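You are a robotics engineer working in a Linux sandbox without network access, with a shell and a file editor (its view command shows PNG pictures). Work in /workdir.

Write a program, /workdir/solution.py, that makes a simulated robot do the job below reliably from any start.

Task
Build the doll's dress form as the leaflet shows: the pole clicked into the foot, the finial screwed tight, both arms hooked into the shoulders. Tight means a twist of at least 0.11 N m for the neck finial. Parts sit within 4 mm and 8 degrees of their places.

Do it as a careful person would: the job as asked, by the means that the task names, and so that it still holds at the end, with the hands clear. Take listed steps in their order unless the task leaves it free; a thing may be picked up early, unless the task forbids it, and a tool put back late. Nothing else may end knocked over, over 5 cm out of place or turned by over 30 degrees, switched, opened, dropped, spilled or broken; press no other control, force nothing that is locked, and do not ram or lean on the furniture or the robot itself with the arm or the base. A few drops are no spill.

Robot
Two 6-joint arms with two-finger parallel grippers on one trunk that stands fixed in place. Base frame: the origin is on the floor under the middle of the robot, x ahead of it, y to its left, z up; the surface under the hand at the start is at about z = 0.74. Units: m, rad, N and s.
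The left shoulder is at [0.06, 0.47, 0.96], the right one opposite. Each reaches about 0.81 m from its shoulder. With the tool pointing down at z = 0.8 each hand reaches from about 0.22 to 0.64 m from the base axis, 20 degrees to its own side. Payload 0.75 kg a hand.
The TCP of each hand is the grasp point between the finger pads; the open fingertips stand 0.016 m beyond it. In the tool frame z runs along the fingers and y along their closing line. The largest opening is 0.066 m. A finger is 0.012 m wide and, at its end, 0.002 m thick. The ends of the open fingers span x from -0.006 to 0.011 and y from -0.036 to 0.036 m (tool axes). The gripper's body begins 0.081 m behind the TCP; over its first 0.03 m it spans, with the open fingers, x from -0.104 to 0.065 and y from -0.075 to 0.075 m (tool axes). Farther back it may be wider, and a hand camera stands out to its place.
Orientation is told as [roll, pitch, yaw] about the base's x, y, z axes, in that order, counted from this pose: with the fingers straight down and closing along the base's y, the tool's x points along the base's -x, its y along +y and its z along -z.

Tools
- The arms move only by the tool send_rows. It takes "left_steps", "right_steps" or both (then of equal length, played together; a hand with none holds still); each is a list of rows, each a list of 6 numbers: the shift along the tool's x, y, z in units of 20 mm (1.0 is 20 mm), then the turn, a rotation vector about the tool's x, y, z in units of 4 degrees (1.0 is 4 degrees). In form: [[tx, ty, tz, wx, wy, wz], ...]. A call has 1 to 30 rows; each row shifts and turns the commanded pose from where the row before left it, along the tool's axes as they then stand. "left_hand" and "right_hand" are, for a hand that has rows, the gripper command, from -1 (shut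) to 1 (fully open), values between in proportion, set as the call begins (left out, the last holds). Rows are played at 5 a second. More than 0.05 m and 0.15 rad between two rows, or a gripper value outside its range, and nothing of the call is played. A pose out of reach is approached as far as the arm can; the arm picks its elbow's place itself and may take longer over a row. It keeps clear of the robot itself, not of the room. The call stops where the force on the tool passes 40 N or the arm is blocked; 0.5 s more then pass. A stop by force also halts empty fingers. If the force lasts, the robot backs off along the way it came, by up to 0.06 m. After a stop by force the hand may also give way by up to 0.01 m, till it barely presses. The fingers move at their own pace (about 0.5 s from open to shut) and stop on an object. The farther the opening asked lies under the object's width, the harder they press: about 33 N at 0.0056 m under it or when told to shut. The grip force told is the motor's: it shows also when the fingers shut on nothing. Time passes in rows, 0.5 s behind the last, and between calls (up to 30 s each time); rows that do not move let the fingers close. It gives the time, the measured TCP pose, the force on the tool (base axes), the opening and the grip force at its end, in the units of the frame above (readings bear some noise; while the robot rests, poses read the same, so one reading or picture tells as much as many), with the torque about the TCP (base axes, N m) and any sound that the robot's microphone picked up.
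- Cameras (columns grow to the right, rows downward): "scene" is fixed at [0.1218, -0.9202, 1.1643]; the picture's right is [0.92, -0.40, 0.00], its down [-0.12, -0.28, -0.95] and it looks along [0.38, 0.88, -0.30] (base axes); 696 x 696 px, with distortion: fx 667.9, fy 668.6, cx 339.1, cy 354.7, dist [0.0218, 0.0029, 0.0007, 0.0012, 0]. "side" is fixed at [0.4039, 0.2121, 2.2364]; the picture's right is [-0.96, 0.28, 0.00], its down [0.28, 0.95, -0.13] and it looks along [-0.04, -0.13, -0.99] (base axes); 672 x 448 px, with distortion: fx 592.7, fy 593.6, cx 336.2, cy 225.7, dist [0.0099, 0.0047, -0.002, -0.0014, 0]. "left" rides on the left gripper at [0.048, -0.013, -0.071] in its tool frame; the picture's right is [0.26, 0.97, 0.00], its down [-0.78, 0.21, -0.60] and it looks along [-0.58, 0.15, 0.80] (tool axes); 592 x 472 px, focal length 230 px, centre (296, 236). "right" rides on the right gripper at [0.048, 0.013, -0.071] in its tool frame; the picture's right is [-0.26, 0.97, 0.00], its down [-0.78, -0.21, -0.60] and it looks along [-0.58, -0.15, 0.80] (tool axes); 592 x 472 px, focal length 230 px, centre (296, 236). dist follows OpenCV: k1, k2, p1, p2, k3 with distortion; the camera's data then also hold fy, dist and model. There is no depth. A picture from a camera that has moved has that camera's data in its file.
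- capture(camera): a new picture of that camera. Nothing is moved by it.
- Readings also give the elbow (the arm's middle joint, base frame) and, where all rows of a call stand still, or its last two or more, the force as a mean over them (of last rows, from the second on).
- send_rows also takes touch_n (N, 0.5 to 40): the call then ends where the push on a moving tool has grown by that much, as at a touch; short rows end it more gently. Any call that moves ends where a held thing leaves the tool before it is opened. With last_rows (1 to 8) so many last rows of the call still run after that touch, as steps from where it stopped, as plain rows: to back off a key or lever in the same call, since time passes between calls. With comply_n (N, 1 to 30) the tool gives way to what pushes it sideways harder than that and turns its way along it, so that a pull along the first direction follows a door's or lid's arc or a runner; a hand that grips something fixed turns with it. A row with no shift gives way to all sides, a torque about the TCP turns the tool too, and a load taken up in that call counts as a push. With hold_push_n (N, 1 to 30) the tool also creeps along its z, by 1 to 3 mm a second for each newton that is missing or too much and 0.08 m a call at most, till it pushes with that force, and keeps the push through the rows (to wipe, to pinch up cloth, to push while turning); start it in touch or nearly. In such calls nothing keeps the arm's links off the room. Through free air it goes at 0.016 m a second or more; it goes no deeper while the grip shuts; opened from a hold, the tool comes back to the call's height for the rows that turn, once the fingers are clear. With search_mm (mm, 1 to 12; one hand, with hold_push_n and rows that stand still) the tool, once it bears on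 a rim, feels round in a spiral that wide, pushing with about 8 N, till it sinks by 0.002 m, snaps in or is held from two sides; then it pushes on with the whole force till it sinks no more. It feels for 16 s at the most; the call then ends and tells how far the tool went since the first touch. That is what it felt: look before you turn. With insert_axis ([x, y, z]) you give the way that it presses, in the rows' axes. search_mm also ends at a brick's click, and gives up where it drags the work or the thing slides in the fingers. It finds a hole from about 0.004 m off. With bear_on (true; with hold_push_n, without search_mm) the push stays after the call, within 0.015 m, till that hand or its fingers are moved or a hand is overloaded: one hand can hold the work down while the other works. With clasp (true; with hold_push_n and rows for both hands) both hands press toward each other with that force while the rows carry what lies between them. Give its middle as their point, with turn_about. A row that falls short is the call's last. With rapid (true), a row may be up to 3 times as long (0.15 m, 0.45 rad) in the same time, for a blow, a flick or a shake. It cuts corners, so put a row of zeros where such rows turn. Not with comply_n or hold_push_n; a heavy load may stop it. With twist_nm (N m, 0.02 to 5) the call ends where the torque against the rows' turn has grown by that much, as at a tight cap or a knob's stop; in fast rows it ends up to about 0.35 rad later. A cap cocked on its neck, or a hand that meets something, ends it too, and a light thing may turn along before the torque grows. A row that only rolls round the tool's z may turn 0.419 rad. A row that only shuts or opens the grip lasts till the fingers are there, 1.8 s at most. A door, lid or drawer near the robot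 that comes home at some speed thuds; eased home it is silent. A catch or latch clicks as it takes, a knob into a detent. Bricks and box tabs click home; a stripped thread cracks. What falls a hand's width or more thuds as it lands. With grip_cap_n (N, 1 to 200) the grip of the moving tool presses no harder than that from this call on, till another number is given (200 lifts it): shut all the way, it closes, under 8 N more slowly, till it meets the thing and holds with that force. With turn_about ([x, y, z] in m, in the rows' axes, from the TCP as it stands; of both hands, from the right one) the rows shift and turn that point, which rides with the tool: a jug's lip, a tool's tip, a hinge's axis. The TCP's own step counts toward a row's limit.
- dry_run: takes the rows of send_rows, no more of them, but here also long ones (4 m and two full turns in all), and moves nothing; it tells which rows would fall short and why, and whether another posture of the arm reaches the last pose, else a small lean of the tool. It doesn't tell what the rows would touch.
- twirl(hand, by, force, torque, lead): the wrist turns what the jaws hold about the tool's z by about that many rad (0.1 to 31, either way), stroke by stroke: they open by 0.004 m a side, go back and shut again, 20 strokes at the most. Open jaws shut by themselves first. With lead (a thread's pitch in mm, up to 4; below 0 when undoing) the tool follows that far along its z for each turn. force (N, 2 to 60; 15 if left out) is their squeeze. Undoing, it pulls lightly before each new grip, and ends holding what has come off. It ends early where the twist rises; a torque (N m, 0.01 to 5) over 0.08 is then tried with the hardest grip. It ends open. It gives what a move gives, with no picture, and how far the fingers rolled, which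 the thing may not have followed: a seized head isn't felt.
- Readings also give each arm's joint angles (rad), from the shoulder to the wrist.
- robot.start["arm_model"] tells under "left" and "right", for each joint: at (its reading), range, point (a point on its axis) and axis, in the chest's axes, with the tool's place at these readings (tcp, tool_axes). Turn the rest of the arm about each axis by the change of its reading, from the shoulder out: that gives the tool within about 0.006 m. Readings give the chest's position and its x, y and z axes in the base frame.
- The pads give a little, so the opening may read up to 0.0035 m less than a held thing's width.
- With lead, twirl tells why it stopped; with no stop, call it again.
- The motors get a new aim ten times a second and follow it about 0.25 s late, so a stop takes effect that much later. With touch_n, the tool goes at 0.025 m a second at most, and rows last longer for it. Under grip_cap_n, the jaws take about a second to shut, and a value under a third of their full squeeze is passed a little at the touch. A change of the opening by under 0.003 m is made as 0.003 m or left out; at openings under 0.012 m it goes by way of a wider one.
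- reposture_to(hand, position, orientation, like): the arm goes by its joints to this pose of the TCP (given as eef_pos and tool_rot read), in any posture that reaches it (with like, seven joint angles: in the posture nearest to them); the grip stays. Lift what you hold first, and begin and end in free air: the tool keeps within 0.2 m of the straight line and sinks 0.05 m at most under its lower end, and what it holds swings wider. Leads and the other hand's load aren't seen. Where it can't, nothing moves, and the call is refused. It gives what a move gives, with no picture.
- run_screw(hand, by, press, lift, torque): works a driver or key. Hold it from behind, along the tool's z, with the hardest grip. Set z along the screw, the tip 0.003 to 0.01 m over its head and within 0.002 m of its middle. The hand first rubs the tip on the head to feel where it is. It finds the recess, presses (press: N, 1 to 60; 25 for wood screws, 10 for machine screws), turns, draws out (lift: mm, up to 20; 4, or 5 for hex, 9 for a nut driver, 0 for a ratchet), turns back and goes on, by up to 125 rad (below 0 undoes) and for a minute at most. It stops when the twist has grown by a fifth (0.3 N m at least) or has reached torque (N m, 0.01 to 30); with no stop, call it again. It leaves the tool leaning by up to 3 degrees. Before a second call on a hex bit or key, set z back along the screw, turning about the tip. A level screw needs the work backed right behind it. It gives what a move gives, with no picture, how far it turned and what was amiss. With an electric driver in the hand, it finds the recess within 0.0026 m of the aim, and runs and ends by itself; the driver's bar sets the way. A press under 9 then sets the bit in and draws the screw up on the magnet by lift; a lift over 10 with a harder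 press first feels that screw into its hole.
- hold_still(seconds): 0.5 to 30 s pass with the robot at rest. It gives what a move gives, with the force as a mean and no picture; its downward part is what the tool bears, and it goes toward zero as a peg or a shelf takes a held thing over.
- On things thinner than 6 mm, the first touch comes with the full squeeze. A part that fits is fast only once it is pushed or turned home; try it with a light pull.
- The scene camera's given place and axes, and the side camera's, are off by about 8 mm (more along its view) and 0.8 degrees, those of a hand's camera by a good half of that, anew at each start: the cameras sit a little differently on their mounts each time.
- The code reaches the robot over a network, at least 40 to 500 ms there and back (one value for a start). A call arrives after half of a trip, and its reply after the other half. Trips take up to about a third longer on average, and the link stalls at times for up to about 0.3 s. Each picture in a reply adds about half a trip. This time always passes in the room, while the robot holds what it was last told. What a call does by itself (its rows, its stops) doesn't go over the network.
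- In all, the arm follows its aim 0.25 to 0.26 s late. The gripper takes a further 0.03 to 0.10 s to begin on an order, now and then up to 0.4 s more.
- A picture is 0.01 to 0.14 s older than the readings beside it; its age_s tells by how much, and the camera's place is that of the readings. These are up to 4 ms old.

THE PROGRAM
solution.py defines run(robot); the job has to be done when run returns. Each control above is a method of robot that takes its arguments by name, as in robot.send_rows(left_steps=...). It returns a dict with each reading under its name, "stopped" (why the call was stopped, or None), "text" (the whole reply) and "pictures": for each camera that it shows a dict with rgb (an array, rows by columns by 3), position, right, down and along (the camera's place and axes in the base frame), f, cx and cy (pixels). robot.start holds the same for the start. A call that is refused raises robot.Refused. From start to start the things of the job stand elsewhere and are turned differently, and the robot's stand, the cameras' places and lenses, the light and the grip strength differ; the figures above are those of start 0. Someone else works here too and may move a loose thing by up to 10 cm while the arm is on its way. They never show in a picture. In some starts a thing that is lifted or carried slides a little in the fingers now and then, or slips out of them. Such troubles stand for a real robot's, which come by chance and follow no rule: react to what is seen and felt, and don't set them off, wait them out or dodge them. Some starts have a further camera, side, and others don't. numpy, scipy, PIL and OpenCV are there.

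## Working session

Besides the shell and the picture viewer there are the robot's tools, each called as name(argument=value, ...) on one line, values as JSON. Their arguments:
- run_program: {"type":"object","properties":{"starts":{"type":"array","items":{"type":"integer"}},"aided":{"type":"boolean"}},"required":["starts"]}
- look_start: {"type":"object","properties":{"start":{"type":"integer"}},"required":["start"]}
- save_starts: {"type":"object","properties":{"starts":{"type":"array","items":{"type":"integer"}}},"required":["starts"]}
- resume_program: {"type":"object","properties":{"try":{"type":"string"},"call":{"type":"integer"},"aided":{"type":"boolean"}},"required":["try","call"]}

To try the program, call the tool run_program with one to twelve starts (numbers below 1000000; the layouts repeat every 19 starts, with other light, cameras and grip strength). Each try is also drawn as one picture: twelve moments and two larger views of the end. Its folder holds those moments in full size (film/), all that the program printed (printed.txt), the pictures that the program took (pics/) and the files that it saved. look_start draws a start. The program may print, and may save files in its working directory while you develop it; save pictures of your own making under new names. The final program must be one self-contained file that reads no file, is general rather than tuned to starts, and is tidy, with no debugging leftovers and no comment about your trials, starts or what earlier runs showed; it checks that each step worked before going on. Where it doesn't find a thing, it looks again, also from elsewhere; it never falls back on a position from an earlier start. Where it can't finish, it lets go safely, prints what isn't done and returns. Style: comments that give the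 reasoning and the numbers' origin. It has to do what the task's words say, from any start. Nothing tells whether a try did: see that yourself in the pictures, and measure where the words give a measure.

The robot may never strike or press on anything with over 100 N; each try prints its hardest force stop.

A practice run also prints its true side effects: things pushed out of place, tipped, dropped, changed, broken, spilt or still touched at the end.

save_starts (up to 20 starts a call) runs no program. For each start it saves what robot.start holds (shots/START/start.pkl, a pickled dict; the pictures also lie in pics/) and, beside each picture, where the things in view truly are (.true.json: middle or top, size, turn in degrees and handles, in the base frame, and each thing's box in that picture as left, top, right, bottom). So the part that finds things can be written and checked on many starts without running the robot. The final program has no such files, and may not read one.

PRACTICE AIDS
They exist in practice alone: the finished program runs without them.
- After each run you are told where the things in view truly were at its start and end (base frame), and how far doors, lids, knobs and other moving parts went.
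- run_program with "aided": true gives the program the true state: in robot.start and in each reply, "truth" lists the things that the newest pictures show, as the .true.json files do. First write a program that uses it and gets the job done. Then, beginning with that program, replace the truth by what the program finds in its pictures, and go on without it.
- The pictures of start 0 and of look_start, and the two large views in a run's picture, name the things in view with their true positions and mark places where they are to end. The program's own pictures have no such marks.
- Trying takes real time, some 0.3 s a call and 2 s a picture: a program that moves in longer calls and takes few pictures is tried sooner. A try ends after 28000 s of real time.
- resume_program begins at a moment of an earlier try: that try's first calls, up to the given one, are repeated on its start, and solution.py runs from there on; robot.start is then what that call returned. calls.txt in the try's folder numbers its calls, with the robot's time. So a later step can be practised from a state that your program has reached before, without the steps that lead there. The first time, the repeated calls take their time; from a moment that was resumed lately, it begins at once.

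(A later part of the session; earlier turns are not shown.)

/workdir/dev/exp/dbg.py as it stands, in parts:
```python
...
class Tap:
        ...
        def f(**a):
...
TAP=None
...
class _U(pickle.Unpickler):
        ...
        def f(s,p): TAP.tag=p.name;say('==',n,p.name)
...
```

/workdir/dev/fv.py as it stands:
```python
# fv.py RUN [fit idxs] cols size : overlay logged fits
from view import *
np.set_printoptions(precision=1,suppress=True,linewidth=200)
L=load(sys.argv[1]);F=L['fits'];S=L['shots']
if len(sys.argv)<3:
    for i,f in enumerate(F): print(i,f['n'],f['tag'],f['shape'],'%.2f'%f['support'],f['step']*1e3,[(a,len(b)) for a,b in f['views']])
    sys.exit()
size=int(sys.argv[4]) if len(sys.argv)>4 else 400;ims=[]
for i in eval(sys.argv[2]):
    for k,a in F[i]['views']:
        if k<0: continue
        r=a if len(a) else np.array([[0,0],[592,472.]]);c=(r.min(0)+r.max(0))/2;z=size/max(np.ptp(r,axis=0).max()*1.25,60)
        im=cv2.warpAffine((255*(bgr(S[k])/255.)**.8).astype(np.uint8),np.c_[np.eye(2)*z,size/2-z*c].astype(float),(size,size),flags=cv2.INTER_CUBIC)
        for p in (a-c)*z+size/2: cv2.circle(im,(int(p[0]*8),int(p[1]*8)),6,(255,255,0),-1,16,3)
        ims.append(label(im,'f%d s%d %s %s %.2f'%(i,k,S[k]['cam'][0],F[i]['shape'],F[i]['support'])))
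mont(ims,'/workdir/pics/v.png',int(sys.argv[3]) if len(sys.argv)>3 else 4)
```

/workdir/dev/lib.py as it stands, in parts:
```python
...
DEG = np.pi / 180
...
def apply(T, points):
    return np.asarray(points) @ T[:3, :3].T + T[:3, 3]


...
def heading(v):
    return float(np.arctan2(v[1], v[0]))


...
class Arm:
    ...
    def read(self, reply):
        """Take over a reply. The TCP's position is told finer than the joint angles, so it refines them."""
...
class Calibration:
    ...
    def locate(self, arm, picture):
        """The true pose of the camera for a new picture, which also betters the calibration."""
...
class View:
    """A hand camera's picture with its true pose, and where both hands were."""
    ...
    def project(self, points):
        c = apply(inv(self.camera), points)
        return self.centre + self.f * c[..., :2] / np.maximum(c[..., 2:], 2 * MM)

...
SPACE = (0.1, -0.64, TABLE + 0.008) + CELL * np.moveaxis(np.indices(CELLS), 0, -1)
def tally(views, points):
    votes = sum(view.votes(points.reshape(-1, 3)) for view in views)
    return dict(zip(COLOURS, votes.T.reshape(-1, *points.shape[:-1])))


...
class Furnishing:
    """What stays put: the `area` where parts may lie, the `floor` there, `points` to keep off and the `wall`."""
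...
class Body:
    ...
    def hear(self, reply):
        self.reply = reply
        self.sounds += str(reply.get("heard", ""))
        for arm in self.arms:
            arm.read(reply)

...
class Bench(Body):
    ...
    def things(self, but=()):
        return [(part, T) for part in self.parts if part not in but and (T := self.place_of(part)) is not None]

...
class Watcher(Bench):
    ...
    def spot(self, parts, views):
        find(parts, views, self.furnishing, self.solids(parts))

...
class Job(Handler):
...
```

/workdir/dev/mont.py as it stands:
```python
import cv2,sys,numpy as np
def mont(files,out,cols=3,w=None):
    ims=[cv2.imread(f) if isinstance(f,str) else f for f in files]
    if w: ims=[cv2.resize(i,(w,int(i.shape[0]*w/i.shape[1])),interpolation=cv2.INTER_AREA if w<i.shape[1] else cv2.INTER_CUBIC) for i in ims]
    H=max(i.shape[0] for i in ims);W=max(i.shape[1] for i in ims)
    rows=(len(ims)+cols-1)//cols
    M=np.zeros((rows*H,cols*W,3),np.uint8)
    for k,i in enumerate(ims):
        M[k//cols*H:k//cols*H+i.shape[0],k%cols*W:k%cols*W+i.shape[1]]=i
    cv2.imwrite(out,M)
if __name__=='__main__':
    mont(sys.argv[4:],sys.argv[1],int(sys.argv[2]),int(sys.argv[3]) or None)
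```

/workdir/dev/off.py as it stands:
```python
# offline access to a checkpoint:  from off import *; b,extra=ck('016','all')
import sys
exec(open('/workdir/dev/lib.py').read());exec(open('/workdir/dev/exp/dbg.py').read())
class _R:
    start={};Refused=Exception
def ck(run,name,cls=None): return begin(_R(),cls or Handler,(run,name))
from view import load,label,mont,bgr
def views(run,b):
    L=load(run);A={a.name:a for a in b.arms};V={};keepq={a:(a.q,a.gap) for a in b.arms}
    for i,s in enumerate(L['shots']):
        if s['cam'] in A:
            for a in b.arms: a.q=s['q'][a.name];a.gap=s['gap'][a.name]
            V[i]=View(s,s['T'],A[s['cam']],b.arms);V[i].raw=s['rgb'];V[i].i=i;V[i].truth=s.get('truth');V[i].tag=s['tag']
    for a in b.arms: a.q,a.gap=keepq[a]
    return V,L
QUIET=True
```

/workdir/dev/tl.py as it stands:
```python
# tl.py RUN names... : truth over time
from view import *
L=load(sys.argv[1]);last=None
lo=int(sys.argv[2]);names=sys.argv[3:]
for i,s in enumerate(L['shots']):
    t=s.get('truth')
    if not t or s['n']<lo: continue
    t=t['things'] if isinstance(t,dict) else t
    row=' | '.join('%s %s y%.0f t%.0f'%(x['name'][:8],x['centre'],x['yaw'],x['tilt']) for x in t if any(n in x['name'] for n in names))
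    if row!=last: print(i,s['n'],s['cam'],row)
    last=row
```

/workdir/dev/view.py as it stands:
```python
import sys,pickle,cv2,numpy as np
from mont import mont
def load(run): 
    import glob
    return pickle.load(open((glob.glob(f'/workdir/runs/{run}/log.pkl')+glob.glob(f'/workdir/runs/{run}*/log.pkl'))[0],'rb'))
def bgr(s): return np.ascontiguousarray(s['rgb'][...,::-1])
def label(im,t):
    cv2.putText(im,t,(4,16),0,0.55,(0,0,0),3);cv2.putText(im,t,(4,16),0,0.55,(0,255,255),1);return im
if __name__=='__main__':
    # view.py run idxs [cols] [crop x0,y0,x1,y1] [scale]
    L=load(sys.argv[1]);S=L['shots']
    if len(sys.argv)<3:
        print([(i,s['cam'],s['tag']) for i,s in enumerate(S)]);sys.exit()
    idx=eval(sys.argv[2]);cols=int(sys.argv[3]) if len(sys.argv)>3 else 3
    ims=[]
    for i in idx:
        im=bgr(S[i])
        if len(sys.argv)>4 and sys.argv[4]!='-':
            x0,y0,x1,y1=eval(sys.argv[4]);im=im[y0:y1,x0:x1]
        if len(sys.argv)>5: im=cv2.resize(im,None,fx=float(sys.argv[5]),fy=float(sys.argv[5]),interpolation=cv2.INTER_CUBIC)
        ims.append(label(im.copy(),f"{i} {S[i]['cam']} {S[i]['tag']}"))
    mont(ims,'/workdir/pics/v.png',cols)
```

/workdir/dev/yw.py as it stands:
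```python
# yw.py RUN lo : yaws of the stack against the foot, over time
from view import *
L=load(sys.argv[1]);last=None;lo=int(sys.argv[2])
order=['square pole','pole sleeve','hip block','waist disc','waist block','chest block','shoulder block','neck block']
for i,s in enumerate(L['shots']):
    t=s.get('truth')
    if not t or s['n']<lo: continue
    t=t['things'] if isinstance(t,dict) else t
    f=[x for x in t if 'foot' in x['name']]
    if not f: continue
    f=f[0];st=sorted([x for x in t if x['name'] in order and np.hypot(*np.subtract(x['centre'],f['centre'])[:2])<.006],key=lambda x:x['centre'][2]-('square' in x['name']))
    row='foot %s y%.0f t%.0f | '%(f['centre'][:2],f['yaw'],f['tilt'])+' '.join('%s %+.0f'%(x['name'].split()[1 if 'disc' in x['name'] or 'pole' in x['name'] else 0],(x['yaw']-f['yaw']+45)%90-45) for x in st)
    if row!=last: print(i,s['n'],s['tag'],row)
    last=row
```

run_program(starts=[6,11,13,14], aided=true)

```text
start 6: the program ran to its end; ended at 1256 s after 585 calls; force stops 0; side effects: none; picture: runs/032_start6/film.png
truly, at the start (base frame, m): dress form foot middle [0.43, 0.01, 0.754], turned -90.0 degrees; pole sleeve middle [0.492, -0.362, 0.77], turned 101.0 degrees; hip block middle [0.3, 0.195, 0.768], turned -90.0 degrees; waist disc middle [0.282, 0.312, 0.749], turned -81.0 degrees; waist block middle [0.4, 0.195, 0.759], turned -90.0 degrees; waist disc middle [0.375, 0.362, 0.749], turned -170.0 degrees; chest block middle [0.5, 0.195, 0.763], turned -90.0 degrees; shoulder block middle [0.5, 0.33, 0.755], turned -90.0 degrees; neck block middle [0.485, -0.262, 0.757], turned -90.0 degrees; padded arm middle [0.35, -0.225, 0.753], turned -90.0 degrees; padded arm middle [0.35, -0.31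, 0.753], turned -90.0 degrees; square pole middle [0.386, -0.142, 0.762], turned -90.0 degrees; neck finial middle [0.484, -0.202, 0.761], turned -90.0 degrees; form block tray middle [0.4, 0.26, 0.746], turned -90.0 degrees; form fittings tray middle [0.384, -0.242, 0.748], turned -90.0 degrees
truly, at the end (base frame, m): dress form foot middle [0.352, 0.058, 0.754], turned 3.0 degrees; pole sleeve middle [0.352, 0.057, 0.797], turned -91.0 degrees; hip block middle [0.352, 0.058, 0.845], turned 179.0 degrees; waist disc middle [0.352, 0.058, 0.872], turned 0.0 degrees; waist block middle [0.352, 0.058, 0.89], turned -1.0 degrees; waist disc middle [0.352, 0.058, 0.909], turned -177.0 degrees; chest block middle [0.352, 0.058, 0.931], turned -1.0 degrees; shoulder block middle [0.351, 0.058, 0.959], turned 1.0 degrees; neck block middle [0.352, 0.058, 0.981], turned 0.0 degrees; padded arm middle [0.35, -0.225, 0.753], turned -90.0 degrees; padded arm middle [0.35, -0.299, 0.753], turned -90.0 degrees; square pole middle [0.352, 0.058, 0.878], turned 2.0 degrees; neck finial middle [0.352, 0.058, 1.009], turned -75.0 degrees; form fittings tray middle [0.384, -0.242, 0.748], turned -90.0 degrees; form block tray middle [0.398, 0.261, 0.746], turned -90.0 degrees; bobbin case middle [0.35, -0.62, 0.747], turned -90.0 degrees
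Trouble: the fingers do not get round the first arm.
Trouble: the fingers do not get round the first arm.
Trouble: the fingers do not get round the first arm.
Trouble: the fingers do not get round the first arm.
KeyError('enough')
left: 2 ['first arm']

start 11: the program ran to its end; ended at 369 s after 157 calls; force stops 0; side effects: none; picture: runs/032_start11/film.png
truly, at the start (base frame, m): dress form foot middle [0.43, 0.11, 0.754], turned -90.0 degrees; pole sleeve middle [0.529, -0.322, 0.765], turned 122.0 degrees; hip block middle [0.3, 0.295, 0.768], turned -90.0 degrees; waist disc middle [0.285, 0.412, 0.749], turned -107.0 degrees; waist block middle [0.4, 0.295, 0.759], turned -90.0 degrees; waist disc middle [0.396, 0.468, 0.749], turned -2.0 degrees; chest block middle [0.5, 0.295, 0.763], turned -90.0 degrees; shoulder block middle [0.5, 0.43, 0.755], turned -90.0 degrees; neck block middle [0.579, -0.186, 0.752], turned 144.0 degrees; padded arm middle [0.365, -0.123, 0.753], turned -90.0 degrees; padded arm middle [0.365, -0.208, 0.753], turned -90.0 degrees; square pole middle [0.402, -0.04, 0.762], turned -90.0 degrees; neck finial middle [0.5, -0.1, 0.761], turned -90.0 degrees; form block tray middle [0.4, 0.36, 0.746], turned -90.0 degrees; form fittings tray middle [0.4, -0.14, 0.748], turned -90.0 degrees
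truly, at the end (base frame, m): dress form foot middle [0.43, 0.11, 0.754], turned -90.0 degrees; pole sleeve middle [0.529, -0.322, 0.765], turned 122.0 degrees; hip block middle [0.3, 0.295, 0.768], turned -90.0 degrees; waist disc middle [0.285, 0.412, 0.749], turned -107.0 degrees; waist block middle [0.4, 0.295, 0.759], turned -90.0 degrees; waist disc middle [0.396, 0.468, 0.749], turned -2.0 degrees; chest block middle [0.5, 0.295, 0.763], turned -90.0 degrees; shoulder block middle [0.5, 0.43, 0.755], turned -90.0 degrees; neck block middle [0.579, -0.186, 0.752], turned 144.0 degrees; padded arm middle [0.365, -0.123, 0.753], turned -90.0 degrees; padded arm middle [0.365, -0.208, 0.753], turned -90.0 degrees; square pole middle [0.402, -0.04, 0.762], turned -90.0 degrees; neck finial middle [0.5, -0.1, 0.761], turned -90.0 degrees; form block tray middle [0.4, 0.36, 0.746], turned -90.0 degrees; form fittings tray middle [0.4, -0.14, 0.748], turned -90.0 degrees; bobbin case middle [0.35, -0.52, 0.747], turned -90.0 degrees
Trouble: the pole is nowhere to be seen.
Trouble: the pole is nowhere to be seen.
Trouble: the pole is nowhere to be seen.
Trouble: the pole is nowhere to be seen.
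KeyError('enough')
left: 14 ['pole']

start 13: the program ran to its end; ended at 1199 s after 591 calls; force stops 0; side effects: none; picture: runs/032_start13/film.png
truly, at the start (base frame, m): dress form foot middle [0.53, 0.06, 0.754], turned -90.0 degrees; pole sleeve middle [0.639, -0.387, 0.765], turned 135.0 degrees; hip block middle [0.4, 0.245, 0.768], turned -90.0 degrees; waist disc middle [0.444, 0.385, 0.749], turned -98.0 degrees; waist block middle [0.5, 0.245, 0.759], turned -90.0 degrees; waist disc middle [0.521, 0.408, 0.749], turned 89.0 degrees; chest block middle [0.6, 0.245, 0.763], turned -90.0 degrees; shoulder block middle [0.601, 0.396, 0.755], turned -93.0 degrees; neck block middle [0.618, -0.223, 0.757], turned 88.0 degrees; padded arm middle [0.465, -0.172, 0.753], turned -90.0 degrees; padded arm middle [0.465, -0.257, 0.753], turned -90.0 degrees; square pole middle [0.502, -0.09, 0.762], turned -90.0 degrees; neck finial middle [0.6, -0.15, 0.761], turned -90.0 degrees; form block tray middle [0.5, 0.31, 0.746], turned -90.0 degrees; form fittings tray middle [0.5, -0.19, 0.748], turned -90.0 degrees
truly, at the end (base frame, m): dress form foot middle [0.357, 0.08, 0.754], turned -179.0 degrees; pole sleeve middle [0.357, 0.079, 0.797], turned 90.0 degrees; hip block middle [0.357, 0.08, 0.845], turned 179.0 degrees; waist disc middle [0.357, 0.08, 0.909], turned 179.0 degrees; waist block middle [0.357, 0.08, 0.89], turned 179.0 degrees; waist disc middle [0.357, 0.08, 0.872], turned -1.0 degrees; chest block middle [0.357, 0.08, 0.931], turned 179.0 degrees; shoulder block middle [0.357, 0.08, 0.959], turned 179.0 degrees; neck block middle [0.357, 0.08, 0.981], turned -1.0 degrees; padded arm middle [0.465,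 -0.172, 0.753], turned -90.0 degrees; padded arm middle [0.466, -0.254, 0.753], turned -92.0 degrees; square pole middle [0.357, 0.08, 0.878], turned -89.0 degrees; neck finial middle [0.357, 0.08, 1.009], turned 76.0 degrees; form fittings tray middle [0.5, -0.19, 0.748], turned -90.0 degrees; form block tray middle [0.499, 0.31, 0.746], turned -90.0 degrees; bobbin case middle [0.45, -0.57, 0.747], turned -90.0 degrees
Trouble: the fingers do not get round the first arm.
Trouble: the fingers do not get round the first arm.
Trouble: the fingers do not get round the first arm.
Trouble: the fingers do not get round the first arm.
KeyError('enough')
left: 2 ['first arm']

start 14: the program ran to its end; ended at 1566 s after 741 calls; force stops 0; side effects: none; picture: runs/032_start14/film.png
truly, at the start (base frame, m): dress form foot middle [0.43, 0.01, 0.754], turned -90.0 degrees; pole sleeve middle [0.546, -0.41, 0.765], turned -170.0 degrees; hip block middle [0.298, 0.2, 0.768], turned -88.0 degrees; waist disc middle [0.31, 0.348, 0.749], turned 58.0 degrees; waist block middle [0.398, 0.203, 0.759], turned -88.0 degrees; waist disc middle [0.406, 0.322, 0.749], turned 45.0 degrees; chest block middle [0.498, 0.206, 0.763], turned -88.0 degrees; shoulder block middle [0.494, 0.341, 0.755], turned -88.0 degrees; neck block middle [0.597, -0.336, 0.752], turned 90.0 degrees; padded arm middle [0.365, -0.223, 0.753], turned -90.0 degrees; padded arm middle [0.365, -0.308, 0.753], turned -90.0 degrees; square pole middle [0.402, -0.14, 0.762], turned -90.0 degrees; neck finial middle [0.5, -0.2, 0.761], turned -90.0 degrees; form fittings tray middle [0.4, -0.24, 0.748], turned -90.0 degrees; form block tray middle [0.396, 0.268, 0.746], turned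 -88.0 degrees
truly, at the end (base frame, m): dress form foot middle [0.373, 0.093, 0.754], turned 6.0 degrees; pole sleeve middle [0.372, 0.093, 0.797], turned 5.0 degrees; hip block middle [0.373, 0.093, 0.844], turned -176.0 degrees; waist disc middle [0.372, 0.092, 0.872], turned -175.0 degrees; waist block middle [0.373, 0.093, 0.89], turned 3.0 degrees; waist disc middle [0.373, 0.093, 0.909], turned -175.0 degrees; chest block middle [0.372, 0.093, 0.931], turned 4.0 degrees; shoulder block middle [0.372, 0.093, 0.959], turned 4.0 degrees; neck block middle [0.373, 0.093, 0.981], turned -86.0 degrees; padded arm middle [0.328, 0.09, 0.914], turned -176.0 degrees; padded arm middle [0.417, 0.097, 0.914], turned 4.0 degrees; square pole middle [0.373, 0.093, 0.878], turned 6.0 degrees; neck finial middle [0.373, 0.093, 1.009], turned -100.0 degrees; form fittings tray middle [0.4, -0.24, 0.748], turned -90.0 degrees; form block tray middle [0.403, 0.298, 0.746], turned -89.0 degrees; bobbin case middle [0.35, -0.62, 0.747], turned -90.0 degrees
Trouble: the hip slipped out of the fingers.
Trouble: the hip slipped out of the fingers.
Trouble: the form does not turn.
Trouble: no hand can bring the first arm to its place.
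KeyError('enough')
left: 1 ['first arm']
```

```bash
cd /workdir/runs; awk '/== tighten/{f=1} f' 032_start6/dbg.txt | cut -c1-200 | grep -v "CK\|roll 5.0 True" | head -42; cd ../dev; cat mv.py
```

```text
[304 669] == tighten finial
[316 706] roll 0.5 True q6 -2.69 tq 0.05 gap 0.019
[321 715] roll 0.5 True q6 2.26 tq 0.09 gap 0.0193
[328 726] roll 0.5 True q6 2.26 tq 0.04 gap 0.019
[333 736] roll 0.5 True q6 -2.69 tq 0.1 gap 0.019
[340 748] roll 0.5 True q6 2.26 tq 0.09 gap 0.019
[345 758] roll 0.5 True q6 -2.69 tq 0.04 gap 0.019
[352 774] roll 0.5 True q6 -2.69 tq -0.02 gap 0.0193
[359 789] roll 0.5 True q6 -2.69 tq 0.04 gap 0.0193
[364 802] roll 0.5 True q6 -2.69 tq 0.06 gap 0.019
[369 816] STOPPED stopped in row 17 (left hand): the torque grew by the amount asked; the commanded pose is now the measured one
[370 816] roll 5.0 False q6 -2.24 tq 0.03 gap 0.019
[371 818] roll 0.5 True q6 -2.67 tq 0.21 gap 0.019
[377 829] roll 0.5 True q6 2.27 tq 0.24 gap 0.019
[381 835] roll 0.5 True q6 2.28 tq 0.43 gap 0.0193
[385 841] roll 0.5 True q6 2.28 tq 0.43 gap 0.0193
[391 850] roll 0.5 True q6 2.28 tq 0.46 gap 0.0193
[398 860] roll 0.5 True q6 2.27 tq 0.27 gap 0.019
[404 869] roll 0.5 True q6 2.27 tq 0.17 gap 0.0193
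[412 888] seated finial True 0.49 [  0.2   0.    1.2 -14.3   1.2   1. ]
[412 888] done [0.344, 0.052, 1.009] y163 t0 | foot [0.344, 0.052, 0.754] y-119 t0 [345.   57.2 739.2] r[-0.   0.  92.3]
[412 888] == hook first arm
[420 905] roll 1.6 True q6 1.10 tq 0.16 gap 0.0311
[434 940] roll 1.7 True q6 1.00 tq 0.25 gap 0.0308
[448 972] roll 0.9 True q6 1.78 tq 0.15 gap 0.0308
[464 1007] roll 0.5 True q6 2.25 tq 0.14 gap 0.0308
[470 1021] turned [351.6  63.  740. ] r[-0.   0.   1.5] [0.351, 0.058, 0.959] y1 t0 [0.352, 0.058, 0.754] y3 t0
[470 1021] plan right w 0.20 tilt 75 az -141 91 drop 0
[487 1053] free_hands ('the fingers do not get round the first arm', 'build:1693 hook:1624 fetch:1397 pick:1294')
[497 1077] seated first arm False 0.08 [-0.5 -0.5  0.5 -3.7  6.2 -2.3]
[504 1091] search first arm [ 298.3 -312.8  756. ] r[62.  72.7 62.7] [0.35, -0.225, 0.753] y-90 t88 [0.35, -0.304, 0.753] y-91 t88
[504 1091] == hook first arm
[504 1091] turned [353.9  62.9 737.8] r[-0.   0.  -0.3] [0.351, 0.058, 0.959] y1 t0 [0.352, 0.058, 0.754] y3 t0
[504 1091] plan right w 0.20 tilt 80 az -136 90 drop 0
[520 1122] free_hands ('the fingers do not get round the first arm', 'build:1693 hook:1624 fetch:1397 pick:1294')
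[529 1143] seated first arm False 0.15 [-1.  -0.3  1.1  2.9  7.7  3.5]
[536 1159] search first arm [ 299.  -311.3  756.6] r[62.3 73.7 63.5] [0.35, -0.225, 0.753] y-90 t88 [0.35, -0.302, 0.753] y-90 t88
[536 1159] == hook first arm
[536 1159] turned [351.9  64.  739. ] r[-0.   0.  -0.2] [0.351, 0.058, 0.959] y1 t0 [0.352, 0.058, 0.754] y3 t0
[536 1159] plan right w 0.20 tilt 80 az -138 90 drop 0
[552 1190] free_hands ('the fingers do not get round the first arm', 'build:1693 hook:1624 fetch:1397 pick:1294')
[561 1210] seated first arm False 0.06 [-0.2 -0.4 -0.7  0.9 -2.7  4. ]
from view import *
np.set_printoptions(precision=1,suppress=True,linewidth=200)
L=load(sys.argv[1]);lo,hi=int(sys.argv[2]),int(sys.argv[3])
for m in L['moves']:
    if lo<=m['n']<=hi: print(m['n'],m['arm'][0],m['rows'],'e',m['e']*1e3,'F',m['force'],{k:v for k,v in m['k'].items() if v is not None},'q',np.array2string(m['q'],precision=2))
```

```bash
cd /workdir/dev; python3 mv.py 032_start6 471 488 | cut -c1-170; python3 fv.py 032_start6 | awk '$2>=471 && $2<=520' | cut -c1-150; python3 fv.py 032_start13 | grep "first arm first arm" | cut -c1-150 | head -5;  python3 fv.py 029_start4 | grep "arm first arm" | cut -c1-150 | head -2
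```

```text
472 r 23 e [-4.1  3.8  6.5 15.8  7.3 -6.8] F [-10.   -5.5  -0.1] {'gap': 0.0414} q [ 0.51  0.34  1.96 -0.04  1.17 -2.59]
474 r 2 e [-1.3  4.9  5.  23.5  1.5 -2.9] F [1.8 2.8 0.4] {'gap': 0.0414} q [ 0.51  0.39  1.98 -0.03  1.08 -2.61]
475 r 1 e [ -3.    3.3   0.5  12.5  12.2 -10.7] F [ 7.9  3.1 -5.6] {} q [ 0.51  0.39  1.99 -0.03  1.08 -2.6 ]
476 r 1 e [ -2.8   3.5   0.6  12.8  11.8 -10.5] F [ 5.7  3.5 -6.6] {} q [ 0.51  0.39  1.99 -0.03  1.08 -2.6 ]
477 r 1 e [ -2.6   3.7   1.3  15.4   7.6 -10.3] F [-0.7  0.4 -8.6] {} q [ 0.51  0.39  1.99 -0.03  1.08 -2.6 ]
478 r 1 e [  0.3   5.    7.3  23.   -4.7 -17.5] F [-1.   0.3  0.8] {} q [ 0.51  0.39  1.98 -0.03  1.08 -2.6 ]
479 r 1 e [  0.2   4.9   7.2  22.6  -4.4 -17.8] F [1.2 0.4 0.6] {} q [ 0.51  0.39  1.98 -0.03  1.08 -2.6 ]
480 r 4 e [ -1.2   6.7   7.   24.1  -3.4 -11.6] F [-2.8 -1.9  0.9] {'free': False} q [ 0.51  0.47  1.99 -0.03  0.99 -2.59]
481 r 2 e [ -2.1   3.8   5.3  20.1   1.6 -15.4] F [ 7.2  3.6 -5.5] {'gap': 0.0254} q [ 0.51  0.39  1.98 -0.03  1.08 -2.6 ]
482 r 1 e [ -1.9   5.1   5.4  20.7  -2.2 -17.3] F [-5.6 -4.1 -2.9] {} q [ 0.51  0.39  1.98 -0.03  1.08 -2.59]
483 r 1 e [-1.4  5.2  5.7 23.3 -2.1 -8.8] F [-0.7 -0.8 -1. ] {} q [ 0.51  0.39  1.98 -0.03  1.08 -2.6 ]
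484 r 1 e [  0.5   5.8   6.1  23.3  -6.4 -11.9] F [ 5.6  2.2 -1.3] {} q [ 0.51  0.39  1.98 -0.03  1.08 -2.6 ]
485 r 1 e [ -0.6   4.1   5.5  22.1  -2.8 -10.4] F [ 2.6  2.6 -1.1] {} q [ 0.51  0.39  1.98 -0.03  1.08 -2.6 ]
486 r 1 e [ -0.7   4.6   5.6  23.3  -3.  -13.6] F [-3.  -1.3 -1.6] {} q [ 0.51  0.39  1.98 -0.03  1.08 -2.6 ]
487 r 4 e [  0.5   6.3   7.5  26.6  -6.  -16.9] F [1.2 0.2 0.3] {'free': False} q [ 0.51  0.47  1.99 -0.03  0.99 -2.59]
146 473 first arm second arm 0.78 [-1.4  1.6  0.3 13.6 -5.6  7.3] [(70, 129)]
147 497 first arm form 0.72 [  2.3  -0.1  -2.2   0.    0.  -30.9] [(71, 190), (72, 176)]
148 497 first arm form 0.70 [  2.5   0.1  -2.3   0.    0.  148.6] [(71, 189), (72, 182)]
149 497 first arm form 0.69 [   2.4   -0.    -2.2   -0.    -0.  -215.9] [(71, 188), (72, 182)]
150 497 first arm second arm 0.08 [-0.5 -0.5  0.5 -3.7  6.2 -2.3] [(71, 64), (72, 50)]
151 506 first arm second arm 0.80 [ -0.8   1.1  -0.7   4.5 -12.2   9.2] [(76, 151)]
```

```bash
cd /workdir/runs; awk '/== tighten/{f=1} f' 032_start14/dbg.txt | cut -c1-200 | grep -v "CK\|roll 5.0 True" | sed -n '10,70p'; awk '/== hook/{f=1} f' 032_start13/dbg.txt | cut -c1-200 | head -6; cd ../dev; python3 yw.py 032_start14 480 | cut -c1-60
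```

```text
[469 965] roll 0.5 True q6 -2.68 tq 0.13 gap 0.0192
[473 974] roll 0.5 True q6 2.27 tq 0.18 gap 0.0192
[480 984] roll 0.5 True q6 2.27 tq 0.17 gap 0.0192
[485 992] roll 0.5 True q6 2.27 tq 0.28 gap 0.0192
[489 998] roll 0.5 True q6 2.27 tq 0.25 gap 0.0192
[493 1004] roll 0.5 True q6 2.28 tq 0.26 gap 0.0195
[497 1010] roll 0.5 True q6 2.27 tq 0.28 gap 0.0195
[504 1020] roll 0.5 True q6 2.27 tq 0.27 gap 0.0195
[512 1039] seated finial True 0.51 [ -0.1   1.1  -0.1 -10.3   1.4   0.2]
[512 1039] done [0.349, 0.059, 1.009] y164 t0 | foot [0.349, 0.059, 0.754] y-90 t0 [344.7  59.4 739.8] r[-0.   0.  88.3]
[512 1039] == hook first arm
[520 1057] roll 1.5 True q6 1.18 tq 0.21 gap 0.0275
[532 1087] roll 0.9 True q6 1.78 tq 0.19 gap 0.031
[538 1099] turned [349.5  63.9 739.8] r[ 0.   0.  11.3] [0.353, 0.064, 0.959] y-168 t0 [0.353, 0.064, 0.754] y-166 t0
[538 1099] plan right w 0.15 tilt 75 az -143 101 drop 0
[546 1117] picked gap 19.2 from 41
[552 1137] compare [-24.6  -3.7  26.3] r[-0.2  0.7 -2.7] sup [79. 82. 83. 76. 82. 74.] F [-5.2 -4.5  0.6]
[557 1144] compare [-1.3  0.7 23.6] r[-0.2  0.5  1.3] sup [76. 77. 78. 81. 74. 61.] F [-1.7 -0.9 -2.5]
[562 1153] trim True [-0.3 -0.2 19.6] r[ 0.1 -0.  -0.1]
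[565 1155] compare [0.4 0.4 3.5] r[ 0.7  0.1 -0.4] sup [81. 83. 81. 78. 85. 61.] F [-0.6 -0.8  0.3]
[566 1157] leave [-1.3 -0.1 -0.3] r[-0.1  4.8  0. ] F [-3.1 -1.6 -0.2]
[570 1161] seated first arm True 0.67 [  0.1   1.2   0.1  -1.    0.5 -11.5]
[570 1161] done [0.396, 0.073, 0.914] y12 t5 [0.365, -0.308, 0.753] y-90 t88 | foot [0.353, 0.064, 0.754] y-166 t0 [349.7  60.7 737.5] r[ 0.   0.  11.9]
[570 1161] == hook second arm
[580 1194] STOPPED stopped in row 18 (left hand): the held thing left the tool; the commanded pose is now the measured one
[581 1195] roll 3.4 False q6 0.63 tq 0.0 gap 0.0
[594 1228] STOPPED stopped in row 10 (left hand): the held thing left the tool; the commanded pose is now the measured one
[595 1229] roll 2.8 False q6 1.64 tq 0.04 gap 0.0
[607 1265] roll 2.6 True q6 0.07 tq 0.18 gap 0.0278
[620 1294] roll 0.7 True q6 2.07 tq 0.37 gap 0.031
[636 1331] roll 0.6 True q6 2.13 tq 0.19 gap 0.0307
[650 1364] roll 0.4 True q6 2.31 tq 0.05 gap 0.0302
[656 1379] free_hands ('the form does not turn', 'build:1693 hook:1622 turn_form:1613')
[664 1395] seated first arm True 0.66 [-0.9  0.6 -0.5  3.6  0.1 -7.4]
[671 1409] search second arm [ 302.1 -320.7  754. ] r[61.1 72.3 62.5] [0.329, 0.079, 0.914] y-165 t5 [0.365, -0.308, 0.753] y-90 t88
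[671 1409] == hook second arm
[679 1431] roll 0.2 True q6 2.48 tq 0.24 gap 0.0305
[685 1445] turned [369.1  91.5 739.9] r[  -0.   -0. -170.] [0.372, 0.09, 0.959] y10 t0 [0.373, 0.09, 0.754] y13 t0
[685 1445] plan right w 0.09 tilt 75 az -145 100 drop 0
[698 1471] picked gap 19.0 from 41
[703 1485] compare [-26.    0.3  21.4] r[1.1 1.1 0.6] sup [81. 77. 76. 80. 81. 76.] F [-4.4 -5.  -0.3]
[708 1492] compare [-2.9 -0.2 21.9] r[ 0.1  0.4 -1.6] sup [79. 79. 76. 68. 80. 66.] F [-3.5 -1.  -2.4]
[710 1496] trim True [-0.3 -0.2 22.1] r[ 0.3  0.4 -0.7]
[713 1498] compare [-0.5  0.4  2.9] r[ 0.4 -0.2 -0.1] sup [85. 85. 86. 77. 83. 60.] F [-12.4 -10.8   0.1]
[714 1501] leave [-1.8  0.4 -0.2] r[-0.2  5.1  0.1] F [-4.5 -4.3  0.3]
[718 1504] seated second arm True 0.71 [  1.1  -0.6   0.4 -24.   -8.7 -14. ]
[718 1504] done [0.328, 0.083, 0.914] y-170 t5 [0.416, 0.099, 0.914] y10 t5 | foot [0.373, 0.09, 0.754] y13 t0 [369.2  87.6 737.3] r[  -0.    -0.  -168.9]
[718 1504] free_hands 
[726 1526] seated first arm False 0.40 [  3.8   1.8   1.9  10.  -19.9  -7.7]
[726 1526] seated second arm True 0.72 [ 0.4 -1.4  1.3  7.8 -7.  -3.7]
[726 1526] == hook first arm
[734 1547] roll 0.4 True q6 2.33 tq 0.17 gap 0.0305
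[740 1562] turned [369.4  93.  739.8] r[  -0.    -0.  -175.9] [0.372, 0.093, 0.959] y4 t0 [0.373, 0.093, 0.754] y6 t0
[741 1562] Traceback (most recent call last):
  File "solution.py", line 1394, in fetch
    plan = self.prepare(part, [Way(self.place(seat) @ pose(entry), self.place(seat, drop), 1 / (1 + 40 * drop), seat)
                               for seat in seats for drop in drops])
  File "solution.py", line 1802, in g
    r=f(s,*a,**k)
  File "solution.py", line 1279, in prepare
    raise Stuck("no hand can bring the %s to its place" % part.name)
[447 906] == hook first arm
[457 926] roll 1.6 True q6 1.14 tq 0.25 gap 0.0307
[470 956] roll 0.3 True q6 2.39 tq 0.06 gap 0.0307
[476 970] turned [356.3  78.9 739.2] r[-0.  -0.  -0.8] [0.357, 0.08, 0.959] y179 t0 [0.357, 0.08, 0.754] y-179 t0
[476 970] plan right w 0.19 tilt 75 az -145 89 drop 0
[493 1002] free_hands ('the fingers do not get round the first arm', 'build:1693 hook:1624 fetch:1397 pick:1294')
82 511 finial foot [0.349, 0.059] y-90 t0 | pole +0 sleeve -
85 525 first arm foot [0.352, 0.063] y-124 t0 | pole +0 slee
87 538 first arm foot [0.353, 0.064] y-166 t0 | pole +0 slee
99 586 second arm foot [0.367, 0.079] y164 t0 | pole -1 slee
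101 600 second arm foot [0.365, 0.085] y155 t0 | pole +0 sle
103 612 second arm foot [0.373, 0.081] y41 t0 | pole +0 slee
105 626 second arm foot [0.374, 0.082] y36 t0 | pole +0 slee
107 642 second arm foot [0.374, 0.085] y26 t0 | pole +0 slee
109 656 second arm foot [0.373, 0.089] y17 t0 | pole +0 slee
116 685 second arm foot [0.373, 0.09] y13 t0 | pole +0 sleev
130 740 first arm foot [0.373, 0.093] y6 t0 | pole +0 sleeve
```

```bash
cd /workdir/dev; awk '/done.*lower|== thread lower/{exit} /== thread hip/{f=1} f' ../runs/032_start14/dbg.txt | cut -c1-200 | grep -v "CK"; python3 tl.py 032_start14 60 hip "block tray" | head -20; cat sv.py | head -40
```

```text
[94 202] == thread hip
[102 225] STOPPED stopped in row 5 (left hand): the held thing left the tool; the commanded pose is now the measured one
[103 226] free_hands ('the hip slipped out of the fingers', 'build:1693 thread:1504 fetch:1394 prepare:1275 pick:1300 glide:940 follow:1736 follow:924 send:897')
[113 253] seated sleeve True 0.72 [-0.1  1.   0.6 -4.6  2.6 -0.9]
[120 267] search hip [292.4 202.4 744.5] r[-0.   0.  91.5] [0.296, 0.203, 0.768] y-88 t0
[120 267] == thread hip
[127 287] picked gap 55.8 from 66
[127 287] put hip [584. 476. 740.] r[  0.    0.  -24.9]
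[133 302] plan left w 0.27 tilt 55 az -25 -90 drop 0
[142 319] STOPPED stopped in row 7 (left hand): the held thing left the tool; the commanded pose is now the measured one
[143 320] free_hands ('the hip slipped out of the fingers', 'build:1693 thread:1504 fetch:1397 pick:1300 glide:940 follow:1736 follow:924 send:897')
[151 338] seated sleeve True 0.68 [-0.1  0.9  0.2 -2.3  6.  -0.5]
[151 338] seated hip False 0.15 [ 0.6  0.1 -0.7 -7.5 13.5  4.2]
[158 354] search hip [584.1 478.2 739.2] r[  0.    0.  151.9] [0.588, 0.477, 0.763] y152 t0
[158 354] == thread hip
[158 354] plan left w 0.29 tilt 55 az -28 -90 drop 0
[166 373] picked gap 56.5 from 66
[171 385] compare [ -1.4  -1.6 191.2] r[0.  0.  0.3] sup [94. 94. 94. 92. 93. 75.] F [ 4.9 -3.   1.3]
[174 390] trim True [  0.2   0.7 188.4] r[ 0.1 -0.2 -0.1]
[182 405] compare [ -2.    0.9 193. ] r[-0.9 -4.5 -1. ] sup [93. 93. 94. 58. 75. 55.] F [ 4.6 -3.4 -1.5]
[185 410] trim True [ -0.4  -0.1 190. ] r[-0.2  0.1  0.1]
[193 424] compare [  1.4  -1.1 192. ] r[ 0.2 -1.1  1.4] sup [91. 91. 91. 59. 74. 63.] F [ 0.9 -1.7 -4.2]
[195 428] trim True [  0.3   1.2 187.9] r[ 0.2 -0.1  0.4]
[198 436] leave [-1.6  0.4  2.7] r[-0.1  0.2 -0.1] F [ 2.1 -2.6 -0.5]
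[202 440] seated hip True 0.97 [-1.2 -2.1 -0.  -5.1  2.6  9.6]
[202 440] done [0.348, 0.058, 0.845] y90 t0 | foot [0.348, 0.059, 0.754] y-89 t0 [343.7  61.2 740. ] r[-0.   0.  89.9]
3 61 left hip bloc [0.298, 0.2, 0.768] y-88 t0 | form blo [0.396, 0.268, 0.746] y-88 t0
13 111 left hip bloc [0.296, 0.203, 0.768] y-88 t0 | form blo [0.396, 0.268, 0.746] y-88 t0
19 129 left hip bloc [0.587, 0.475, 0.823] y156 t0 | form blo [0.396, 0.268, 0.746] y-88 t0
20 135 left hip bloc [0.589, 0.476, 0.763] y155 t0 | form blo [0.396, 0.268, 0.746] y-88 t0
21 149 left hip bloc [0.588, 0.477, 0.763] y152 t0 | form blo [0.396, 0.268, 0.746] y-88 t0
27 170 left hip bloc [0.349, 0.057, 1.036] y90 t0 | form blo [0.396, 0.268, 0.746] y-88 t0
29 179 left hip bloc [0.348, 0.056, 1.036] y90 t6 | form blo [0.396, 0.268, 0.746] y-88 t0
31 182 right hip bloc [0.348, 0.056, 1.037] y90 t5 | form blo [0.396, 0.268, 0.746] y-88 t0
32 190 left hip bloc [0.348, 0.061, 1.035] y91 t1 | form blo [0.396, 0.268, 0.746] y-88 t0
34 193 right hip bloc [0.349, 0.061, 1.036] y91 t1 | form blo [0.396, 0.268, 0.746] y-88 t0
35 201 left hip bloc [0.348, 0.058, 0.845] y90 t0 | form blo [0.396, 0.268, 0.746] y-88 t0
65 333 right hip bloc [0.348, 0.058, 0.845] y90 t0
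66 347 right hip bloc [0.348, 0.058, 0.845] y90 t0 | form blo [0.396, 0.268, 0.746] y-88 t0
82 511 left hip bloc [0.348, 0.059, 0.844] y88 t0 | form blo [0.396, 0.268, 0.746] y-88 t0
85 525 left hip bloc [0.352, 0.063, 0.844] y53 t0 | form blo [0.396, 0.268, 0.746] y-88 t0
87 538 left hip bloc [0.352, 0.064, 0.844] y11 t0 | form blo [0.396, 0.268, 0.746] y-88 t0
99 586 left hip bloc [0.367, 0.079, 0.844] y-19 t0 | form blo [0.399, 0.282, 0.746] y-89 t0
101 600 left hip bloc [0.365, 0.085, 0.844] y-27 t0 | form blo [0.4, 0.288, 0.746] y-89 t0
103 612 left hip bloc [0.373, 0.081, 0.844] y-142 t0 | form blo [0.403, 0.298, 0.746] y-89 t0
105 626 left hip bloc [0.374, 0.082, 0.844] y-146 t0 | form blo [0.403, 0.298, 0.746] y-89 t0
from off import *
import glob
def survey(k,run='025'):
    b,_=ck(f'{run}_start{k}/','survey') if 0 else begin(type('R',(),dict(start={},Refused=Exception))(),Handler,(f'{run}_start{k}/.' ,'survey')) if 0 else (None,None)
    global TAP
    d,extra,st,n,truth=_U(open(f'/workdir/runs/{run}_start{k}/ck_survey.pkl','rb')).load()
    b=Handler.__new__(Handler);b.__dict__.update(d);L=pickle.load(open(f'/workdir/runs/{run}_start{k}/log.pkl','rb'))
    for p,new in zip(b.parts,kit()): p.__dict__.update(new.__dict__)
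    V=[];A={a.name:a for a in b.arms}
    for a in b.arms: a.read(L['start'])
    for a in b.arms: v=View(L['start']['pictures'][a.name],a.tool@a.mount,a,b.arms);v.raw=L['start']['pictures'][a.name]['rgb'];V.append(v)
    for s in L['shots']:
        for a in b.arms: a.q=s['q'][a.name];a.gap=s['gap'][a.name]
        a=A[s['cam']];v=View(s,a.tool@a.mount,a,b.arms);v.raw=s['rgb'];v.grid=s['grid'];V.append(v)
    return b,V,things(L['start']['truth'])
from off import _U
```

```bash
cd /workdir/dev; ls ../runs/032_start11/pics | head -12; ls ../runs/032_start11/pics | wc -l; head -5 ../runs/032_start11/calls.txt | cut -c1-150; cat off.py | head -30; head -12 ../runs/032_start11/dbg.txt | cut -c1-200
```

```text
000_left.json
000_left.png
000_right.json
000_right.png
000_scene.json
000_scene.png
000_side.json
000_side.png
004_left.json
004_left.png
007_left.json
007_left.png
148
1 1.4 s reposture_to
2 2.2 s reposture_to
3 4.7 s send_rows
4 4.8 s capture
5 7.5 s send_rows
# offline access to a checkpoint:  from off import *; b,extra=ck('016','all')
import sys
exec(open('/workdir/dev/lib.py').read());exec(open('/workdir/dev/exp/dbg.py').read())
class _R:
    start={};Refused=Exception
def ck(run,name,cls=None): return begin(_R(),cls or Handler,(run,name))
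from view import load,label,mont,bgr
def views(run,b):
    L=load(run);A={a.name:a for a in b.arms};V={};keepq={a:(a.q,a.gap) for a in b.arms}
    for i,s in enumerate(L['shots']):
        if s['cam'] in A:
            for a in b.arms: a.q=s['q'][a.name];a.gap=s['gap'][a.name]
            V[i]=View(s,s['T'],A[s['cam']],b.arms);V[i].raw=s['rgb'];V[i].i=i;V[i].truth=s.get('truth');V[i].tag=s['tag']
    for a in b.arms: a.q,a.gap=keepq[a]
    return V,L
QUIET=True
[28 48] survey missing ['pole'] 26
[54 117] survey missing ['pole'] 48
[54 117] free_hands ('the pole is nowhere to be seen', 'build:1691 search:1152')
[62 146] search foot [435.2 113.  742.4] r[-0.   0.   0.5] [0.43, 0.11, 0.754] y-90 t0
[88 195] survey missing ['pole'] 70
[88 195] free_hands ('the pole is nowhere to be seen', 'build:1691 search:1152')
[96 224] search foot [435.  113.  740.2] r[-0.  0. -3.] [0.43, 0.11, 0.754] y-90 t0
[122 272] survey missing ['pole'] 92
[122 272] free_hands ('the pole is nowhere to be seen', 'build:1691 search:1152')
[130 302] search foot [434.8 112.6 740.7] r[-0.  0. -2.] [0.43, 0.11, 0.754] y-90 t0
[156 351] survey missing ['pole'] 114
[157 351] Traceback (most recent call last):
```

```bash
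cd /workdir/dev; cat > rp.py <<'E'
# replay the first survey of a logged run offline:  b,views,truth=replay('032_start11')
import sys
exec(open('/workdir/dev/lib.py').read());exec(open('/workdir/dev/exp/dbg.py').read())
from view import load,label,mont,bgr
QUIET=True
def say(*a): pass
def replay(run):
    global TAP
    L=pickle.load(open(f'/workdir/runs/{run}/log.pkl','rb'));st=L['start']
    class R:
        start=st;Refused=KeyError
        def reposture_to(s,**k): raise KeyError
    b=Job(R());TAP=Tap(R());A={a.name:a for a in b.arms}
    shots=[(a,st['pictures'][a.name],st) for a in b.arms];prev=st
    for a,p,_ in shots: b.calibration.locate(a,p)
    for n,(k,a,r) in enumerate(L['calls'][:28],1):
        if k=='capture':
            c=a['camera'];p=dict(r['pictures'][c],rgb=cv2.imread(f'/workdir/runs/{run}/pics/{n:03d}_{c}.png')[...,::-1].copy())
            shots.append((A[c],p,prev));b.calibration.locate(A[c],p)
        else: prev=r;b.hear(r)
    V=[]
    for a,p,then in shots:
        b.hear(then);v=View(p,b.calibration.locate(a,p),a,b.arms);v.raw=p['rgb'];V.append(v)
    b.furnishing=Furnishing(V)
    return b,V,things(st['truth'])
E
cat > t14.py <<'E'
from rp import *
import rp
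b,V,D=replay(sys.argv[1])
_fr=rp.fit_resting
def fr(part,T,*a,**k):
    out=_fr(part,T,*a,**k)
    if part.name=='pole': print(apply(T,part.middle)*1e3,heading(T[:3,2])/DEG,'->',apply(out[0],part.middle)*1e3,heading(out[0][:3,2])/DEG,out[1])
    return out
rp.fit_resting=fr
b.spot(b.parts,V);print(D['square pole'],[p.name for p in b.parts if p.pose is None])
votes=tally(V,SPACE);doubt=3*(votes['mat']+votes['tray'])+.5;f=votes['white']/(votes['white']+doubt)
ims=[cv2.resize(np.dstack([f[:,:,k]*255,f[:,:,k]*255,np.maximum(f[:,:,k],.3*b.furnishing.area)*255]).astype(np.uint8)[20:150,80:200],None,fx=2.6,fy=2.6,interpolation=0) for k in range(2,6)]
c=np.array(D['square pole'][0]['centre'])
for v in V[8:]:
    u=v.project(c[None])[0]
    if 0<u[0]<592 and 0<u[1]<472: ims.append(cv2.resize(v.raw[...,::-1],(312,338)))
mont(ims,'/workdir/pics/v.png',4)
E
python3 t14.py 032_start11
```

```text
[ WARN:0@0.501] global loadsave.cpp:275 findDecoder imread_('/workdir/runs/032_start11/pics/006_left.png'): can't open/read file: check file path/integrity
Traceback (most recent call last):
  File "/workdir/dev/t14.py", line 3, in <module>
    b,V,D=replay(sys.argv[1])
          ~~~~~~^^^^^^^^^^^^^
  File "/workdir/dev/rp.py", line 18, in replay
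    c=a['camera'];p=dict(r['pictures'][c],rgb=cv2.imread(f'/workdir/runs/{run}/pics/{n:03d}_{c}.png')[...,::-1].copy())
                                              ~~~~~~~~~~~~~~~~~~~~~~~~~~~~~~~~~~~~~~~~~~~~~~~~~~~~~~~^^^^^^^^^^
TypeError: 'NoneType' object is not subscriptable
```

View /workdir/pics/v.png

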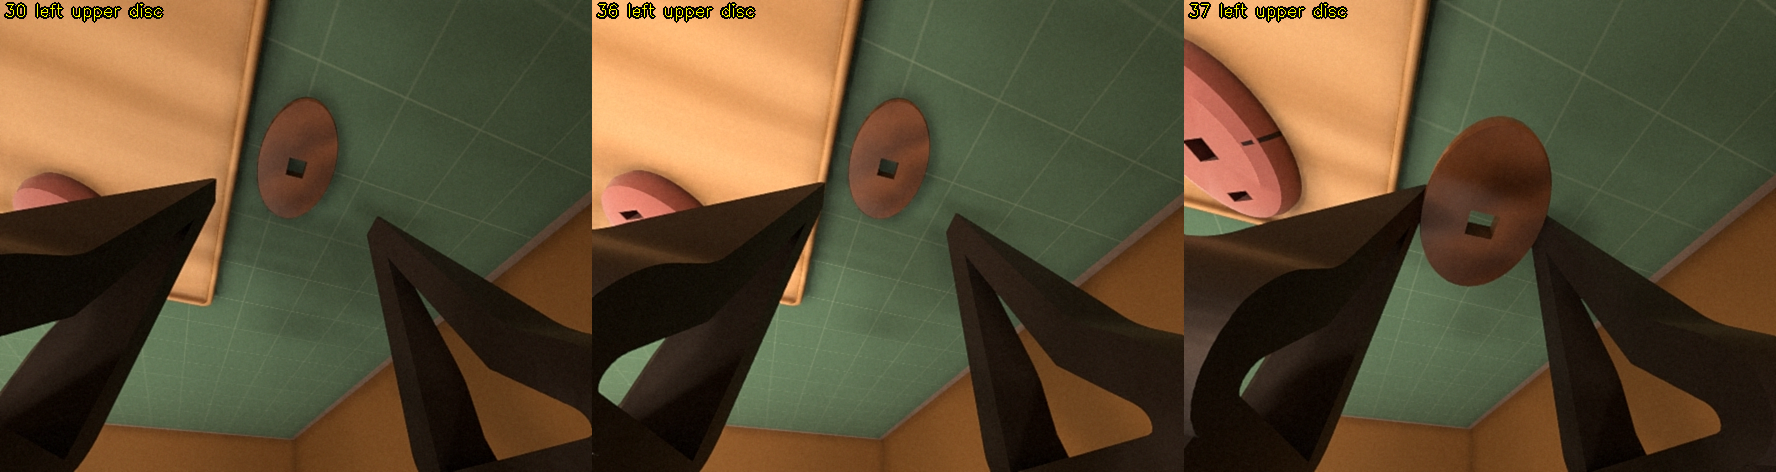

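```bash
cd /workdir/dev; python3 - <<'E'
s=open('rp.py').read()
s=s.replace("cv2.imread(f'/workdir/runs/{run}/pics/{n:03d}_{c}.png')","cv2.imread(files.pop(0))").replace("    for n,(k,a,r) in","    import glob;files=[f for f in sorted(glob.glob(f'/workdir/runs/{run}/pics/*.png'),key=lambda f:int(f.split('/')[-1].split('_')[0])) if '/000_' not in f]\n    for n,(k,a,r) in")
open('rp.py','w').write(s)
E
python3 t14.py 032_start11
```

```text
[476.   92.  751.8] -143.02640679480706 -> [471.7  91.  749.4] -137.54639376248122 0.08873720136518772
[488.  108.  751.8] 41.841559231157646 -> [486.2 104.8 752.1] 49.71394258262385 0.13414634146341464
[452.   72.  751.8] 35.67929369695882 -> [451.9  72.1 750.6] 32.759773869724064 0.09352517985611511
[452.   72.  751.8] -167.67546893160235 -> [452.3  70.9 752.8] -167.79012351129577 0.08496732026143791
[484.  120.  751.8] -115.29621189091236 -> [491.3 127.5 752.5] -113.55738514257288 0.21201413427561838
[476.  148.  751.8] 84.9774179705494 -> [479.3 146.7 755.3] 84.0141329283799 0.09006211180124224
[428.  -32.  756.8] -1.2942995082341444 -> [417.5 -34.9 760.4] -0.6573575533727221 0.3170731707317073
[{'name': 'square pole', 'centre': [0.402, -0.04, 0.762], 'size': [0.024, 0.024, 0.258], 'yaw': -90.0, 'tilt': 90, 'foot_top_z': [0.75, 0.774]}] ['pole']
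```

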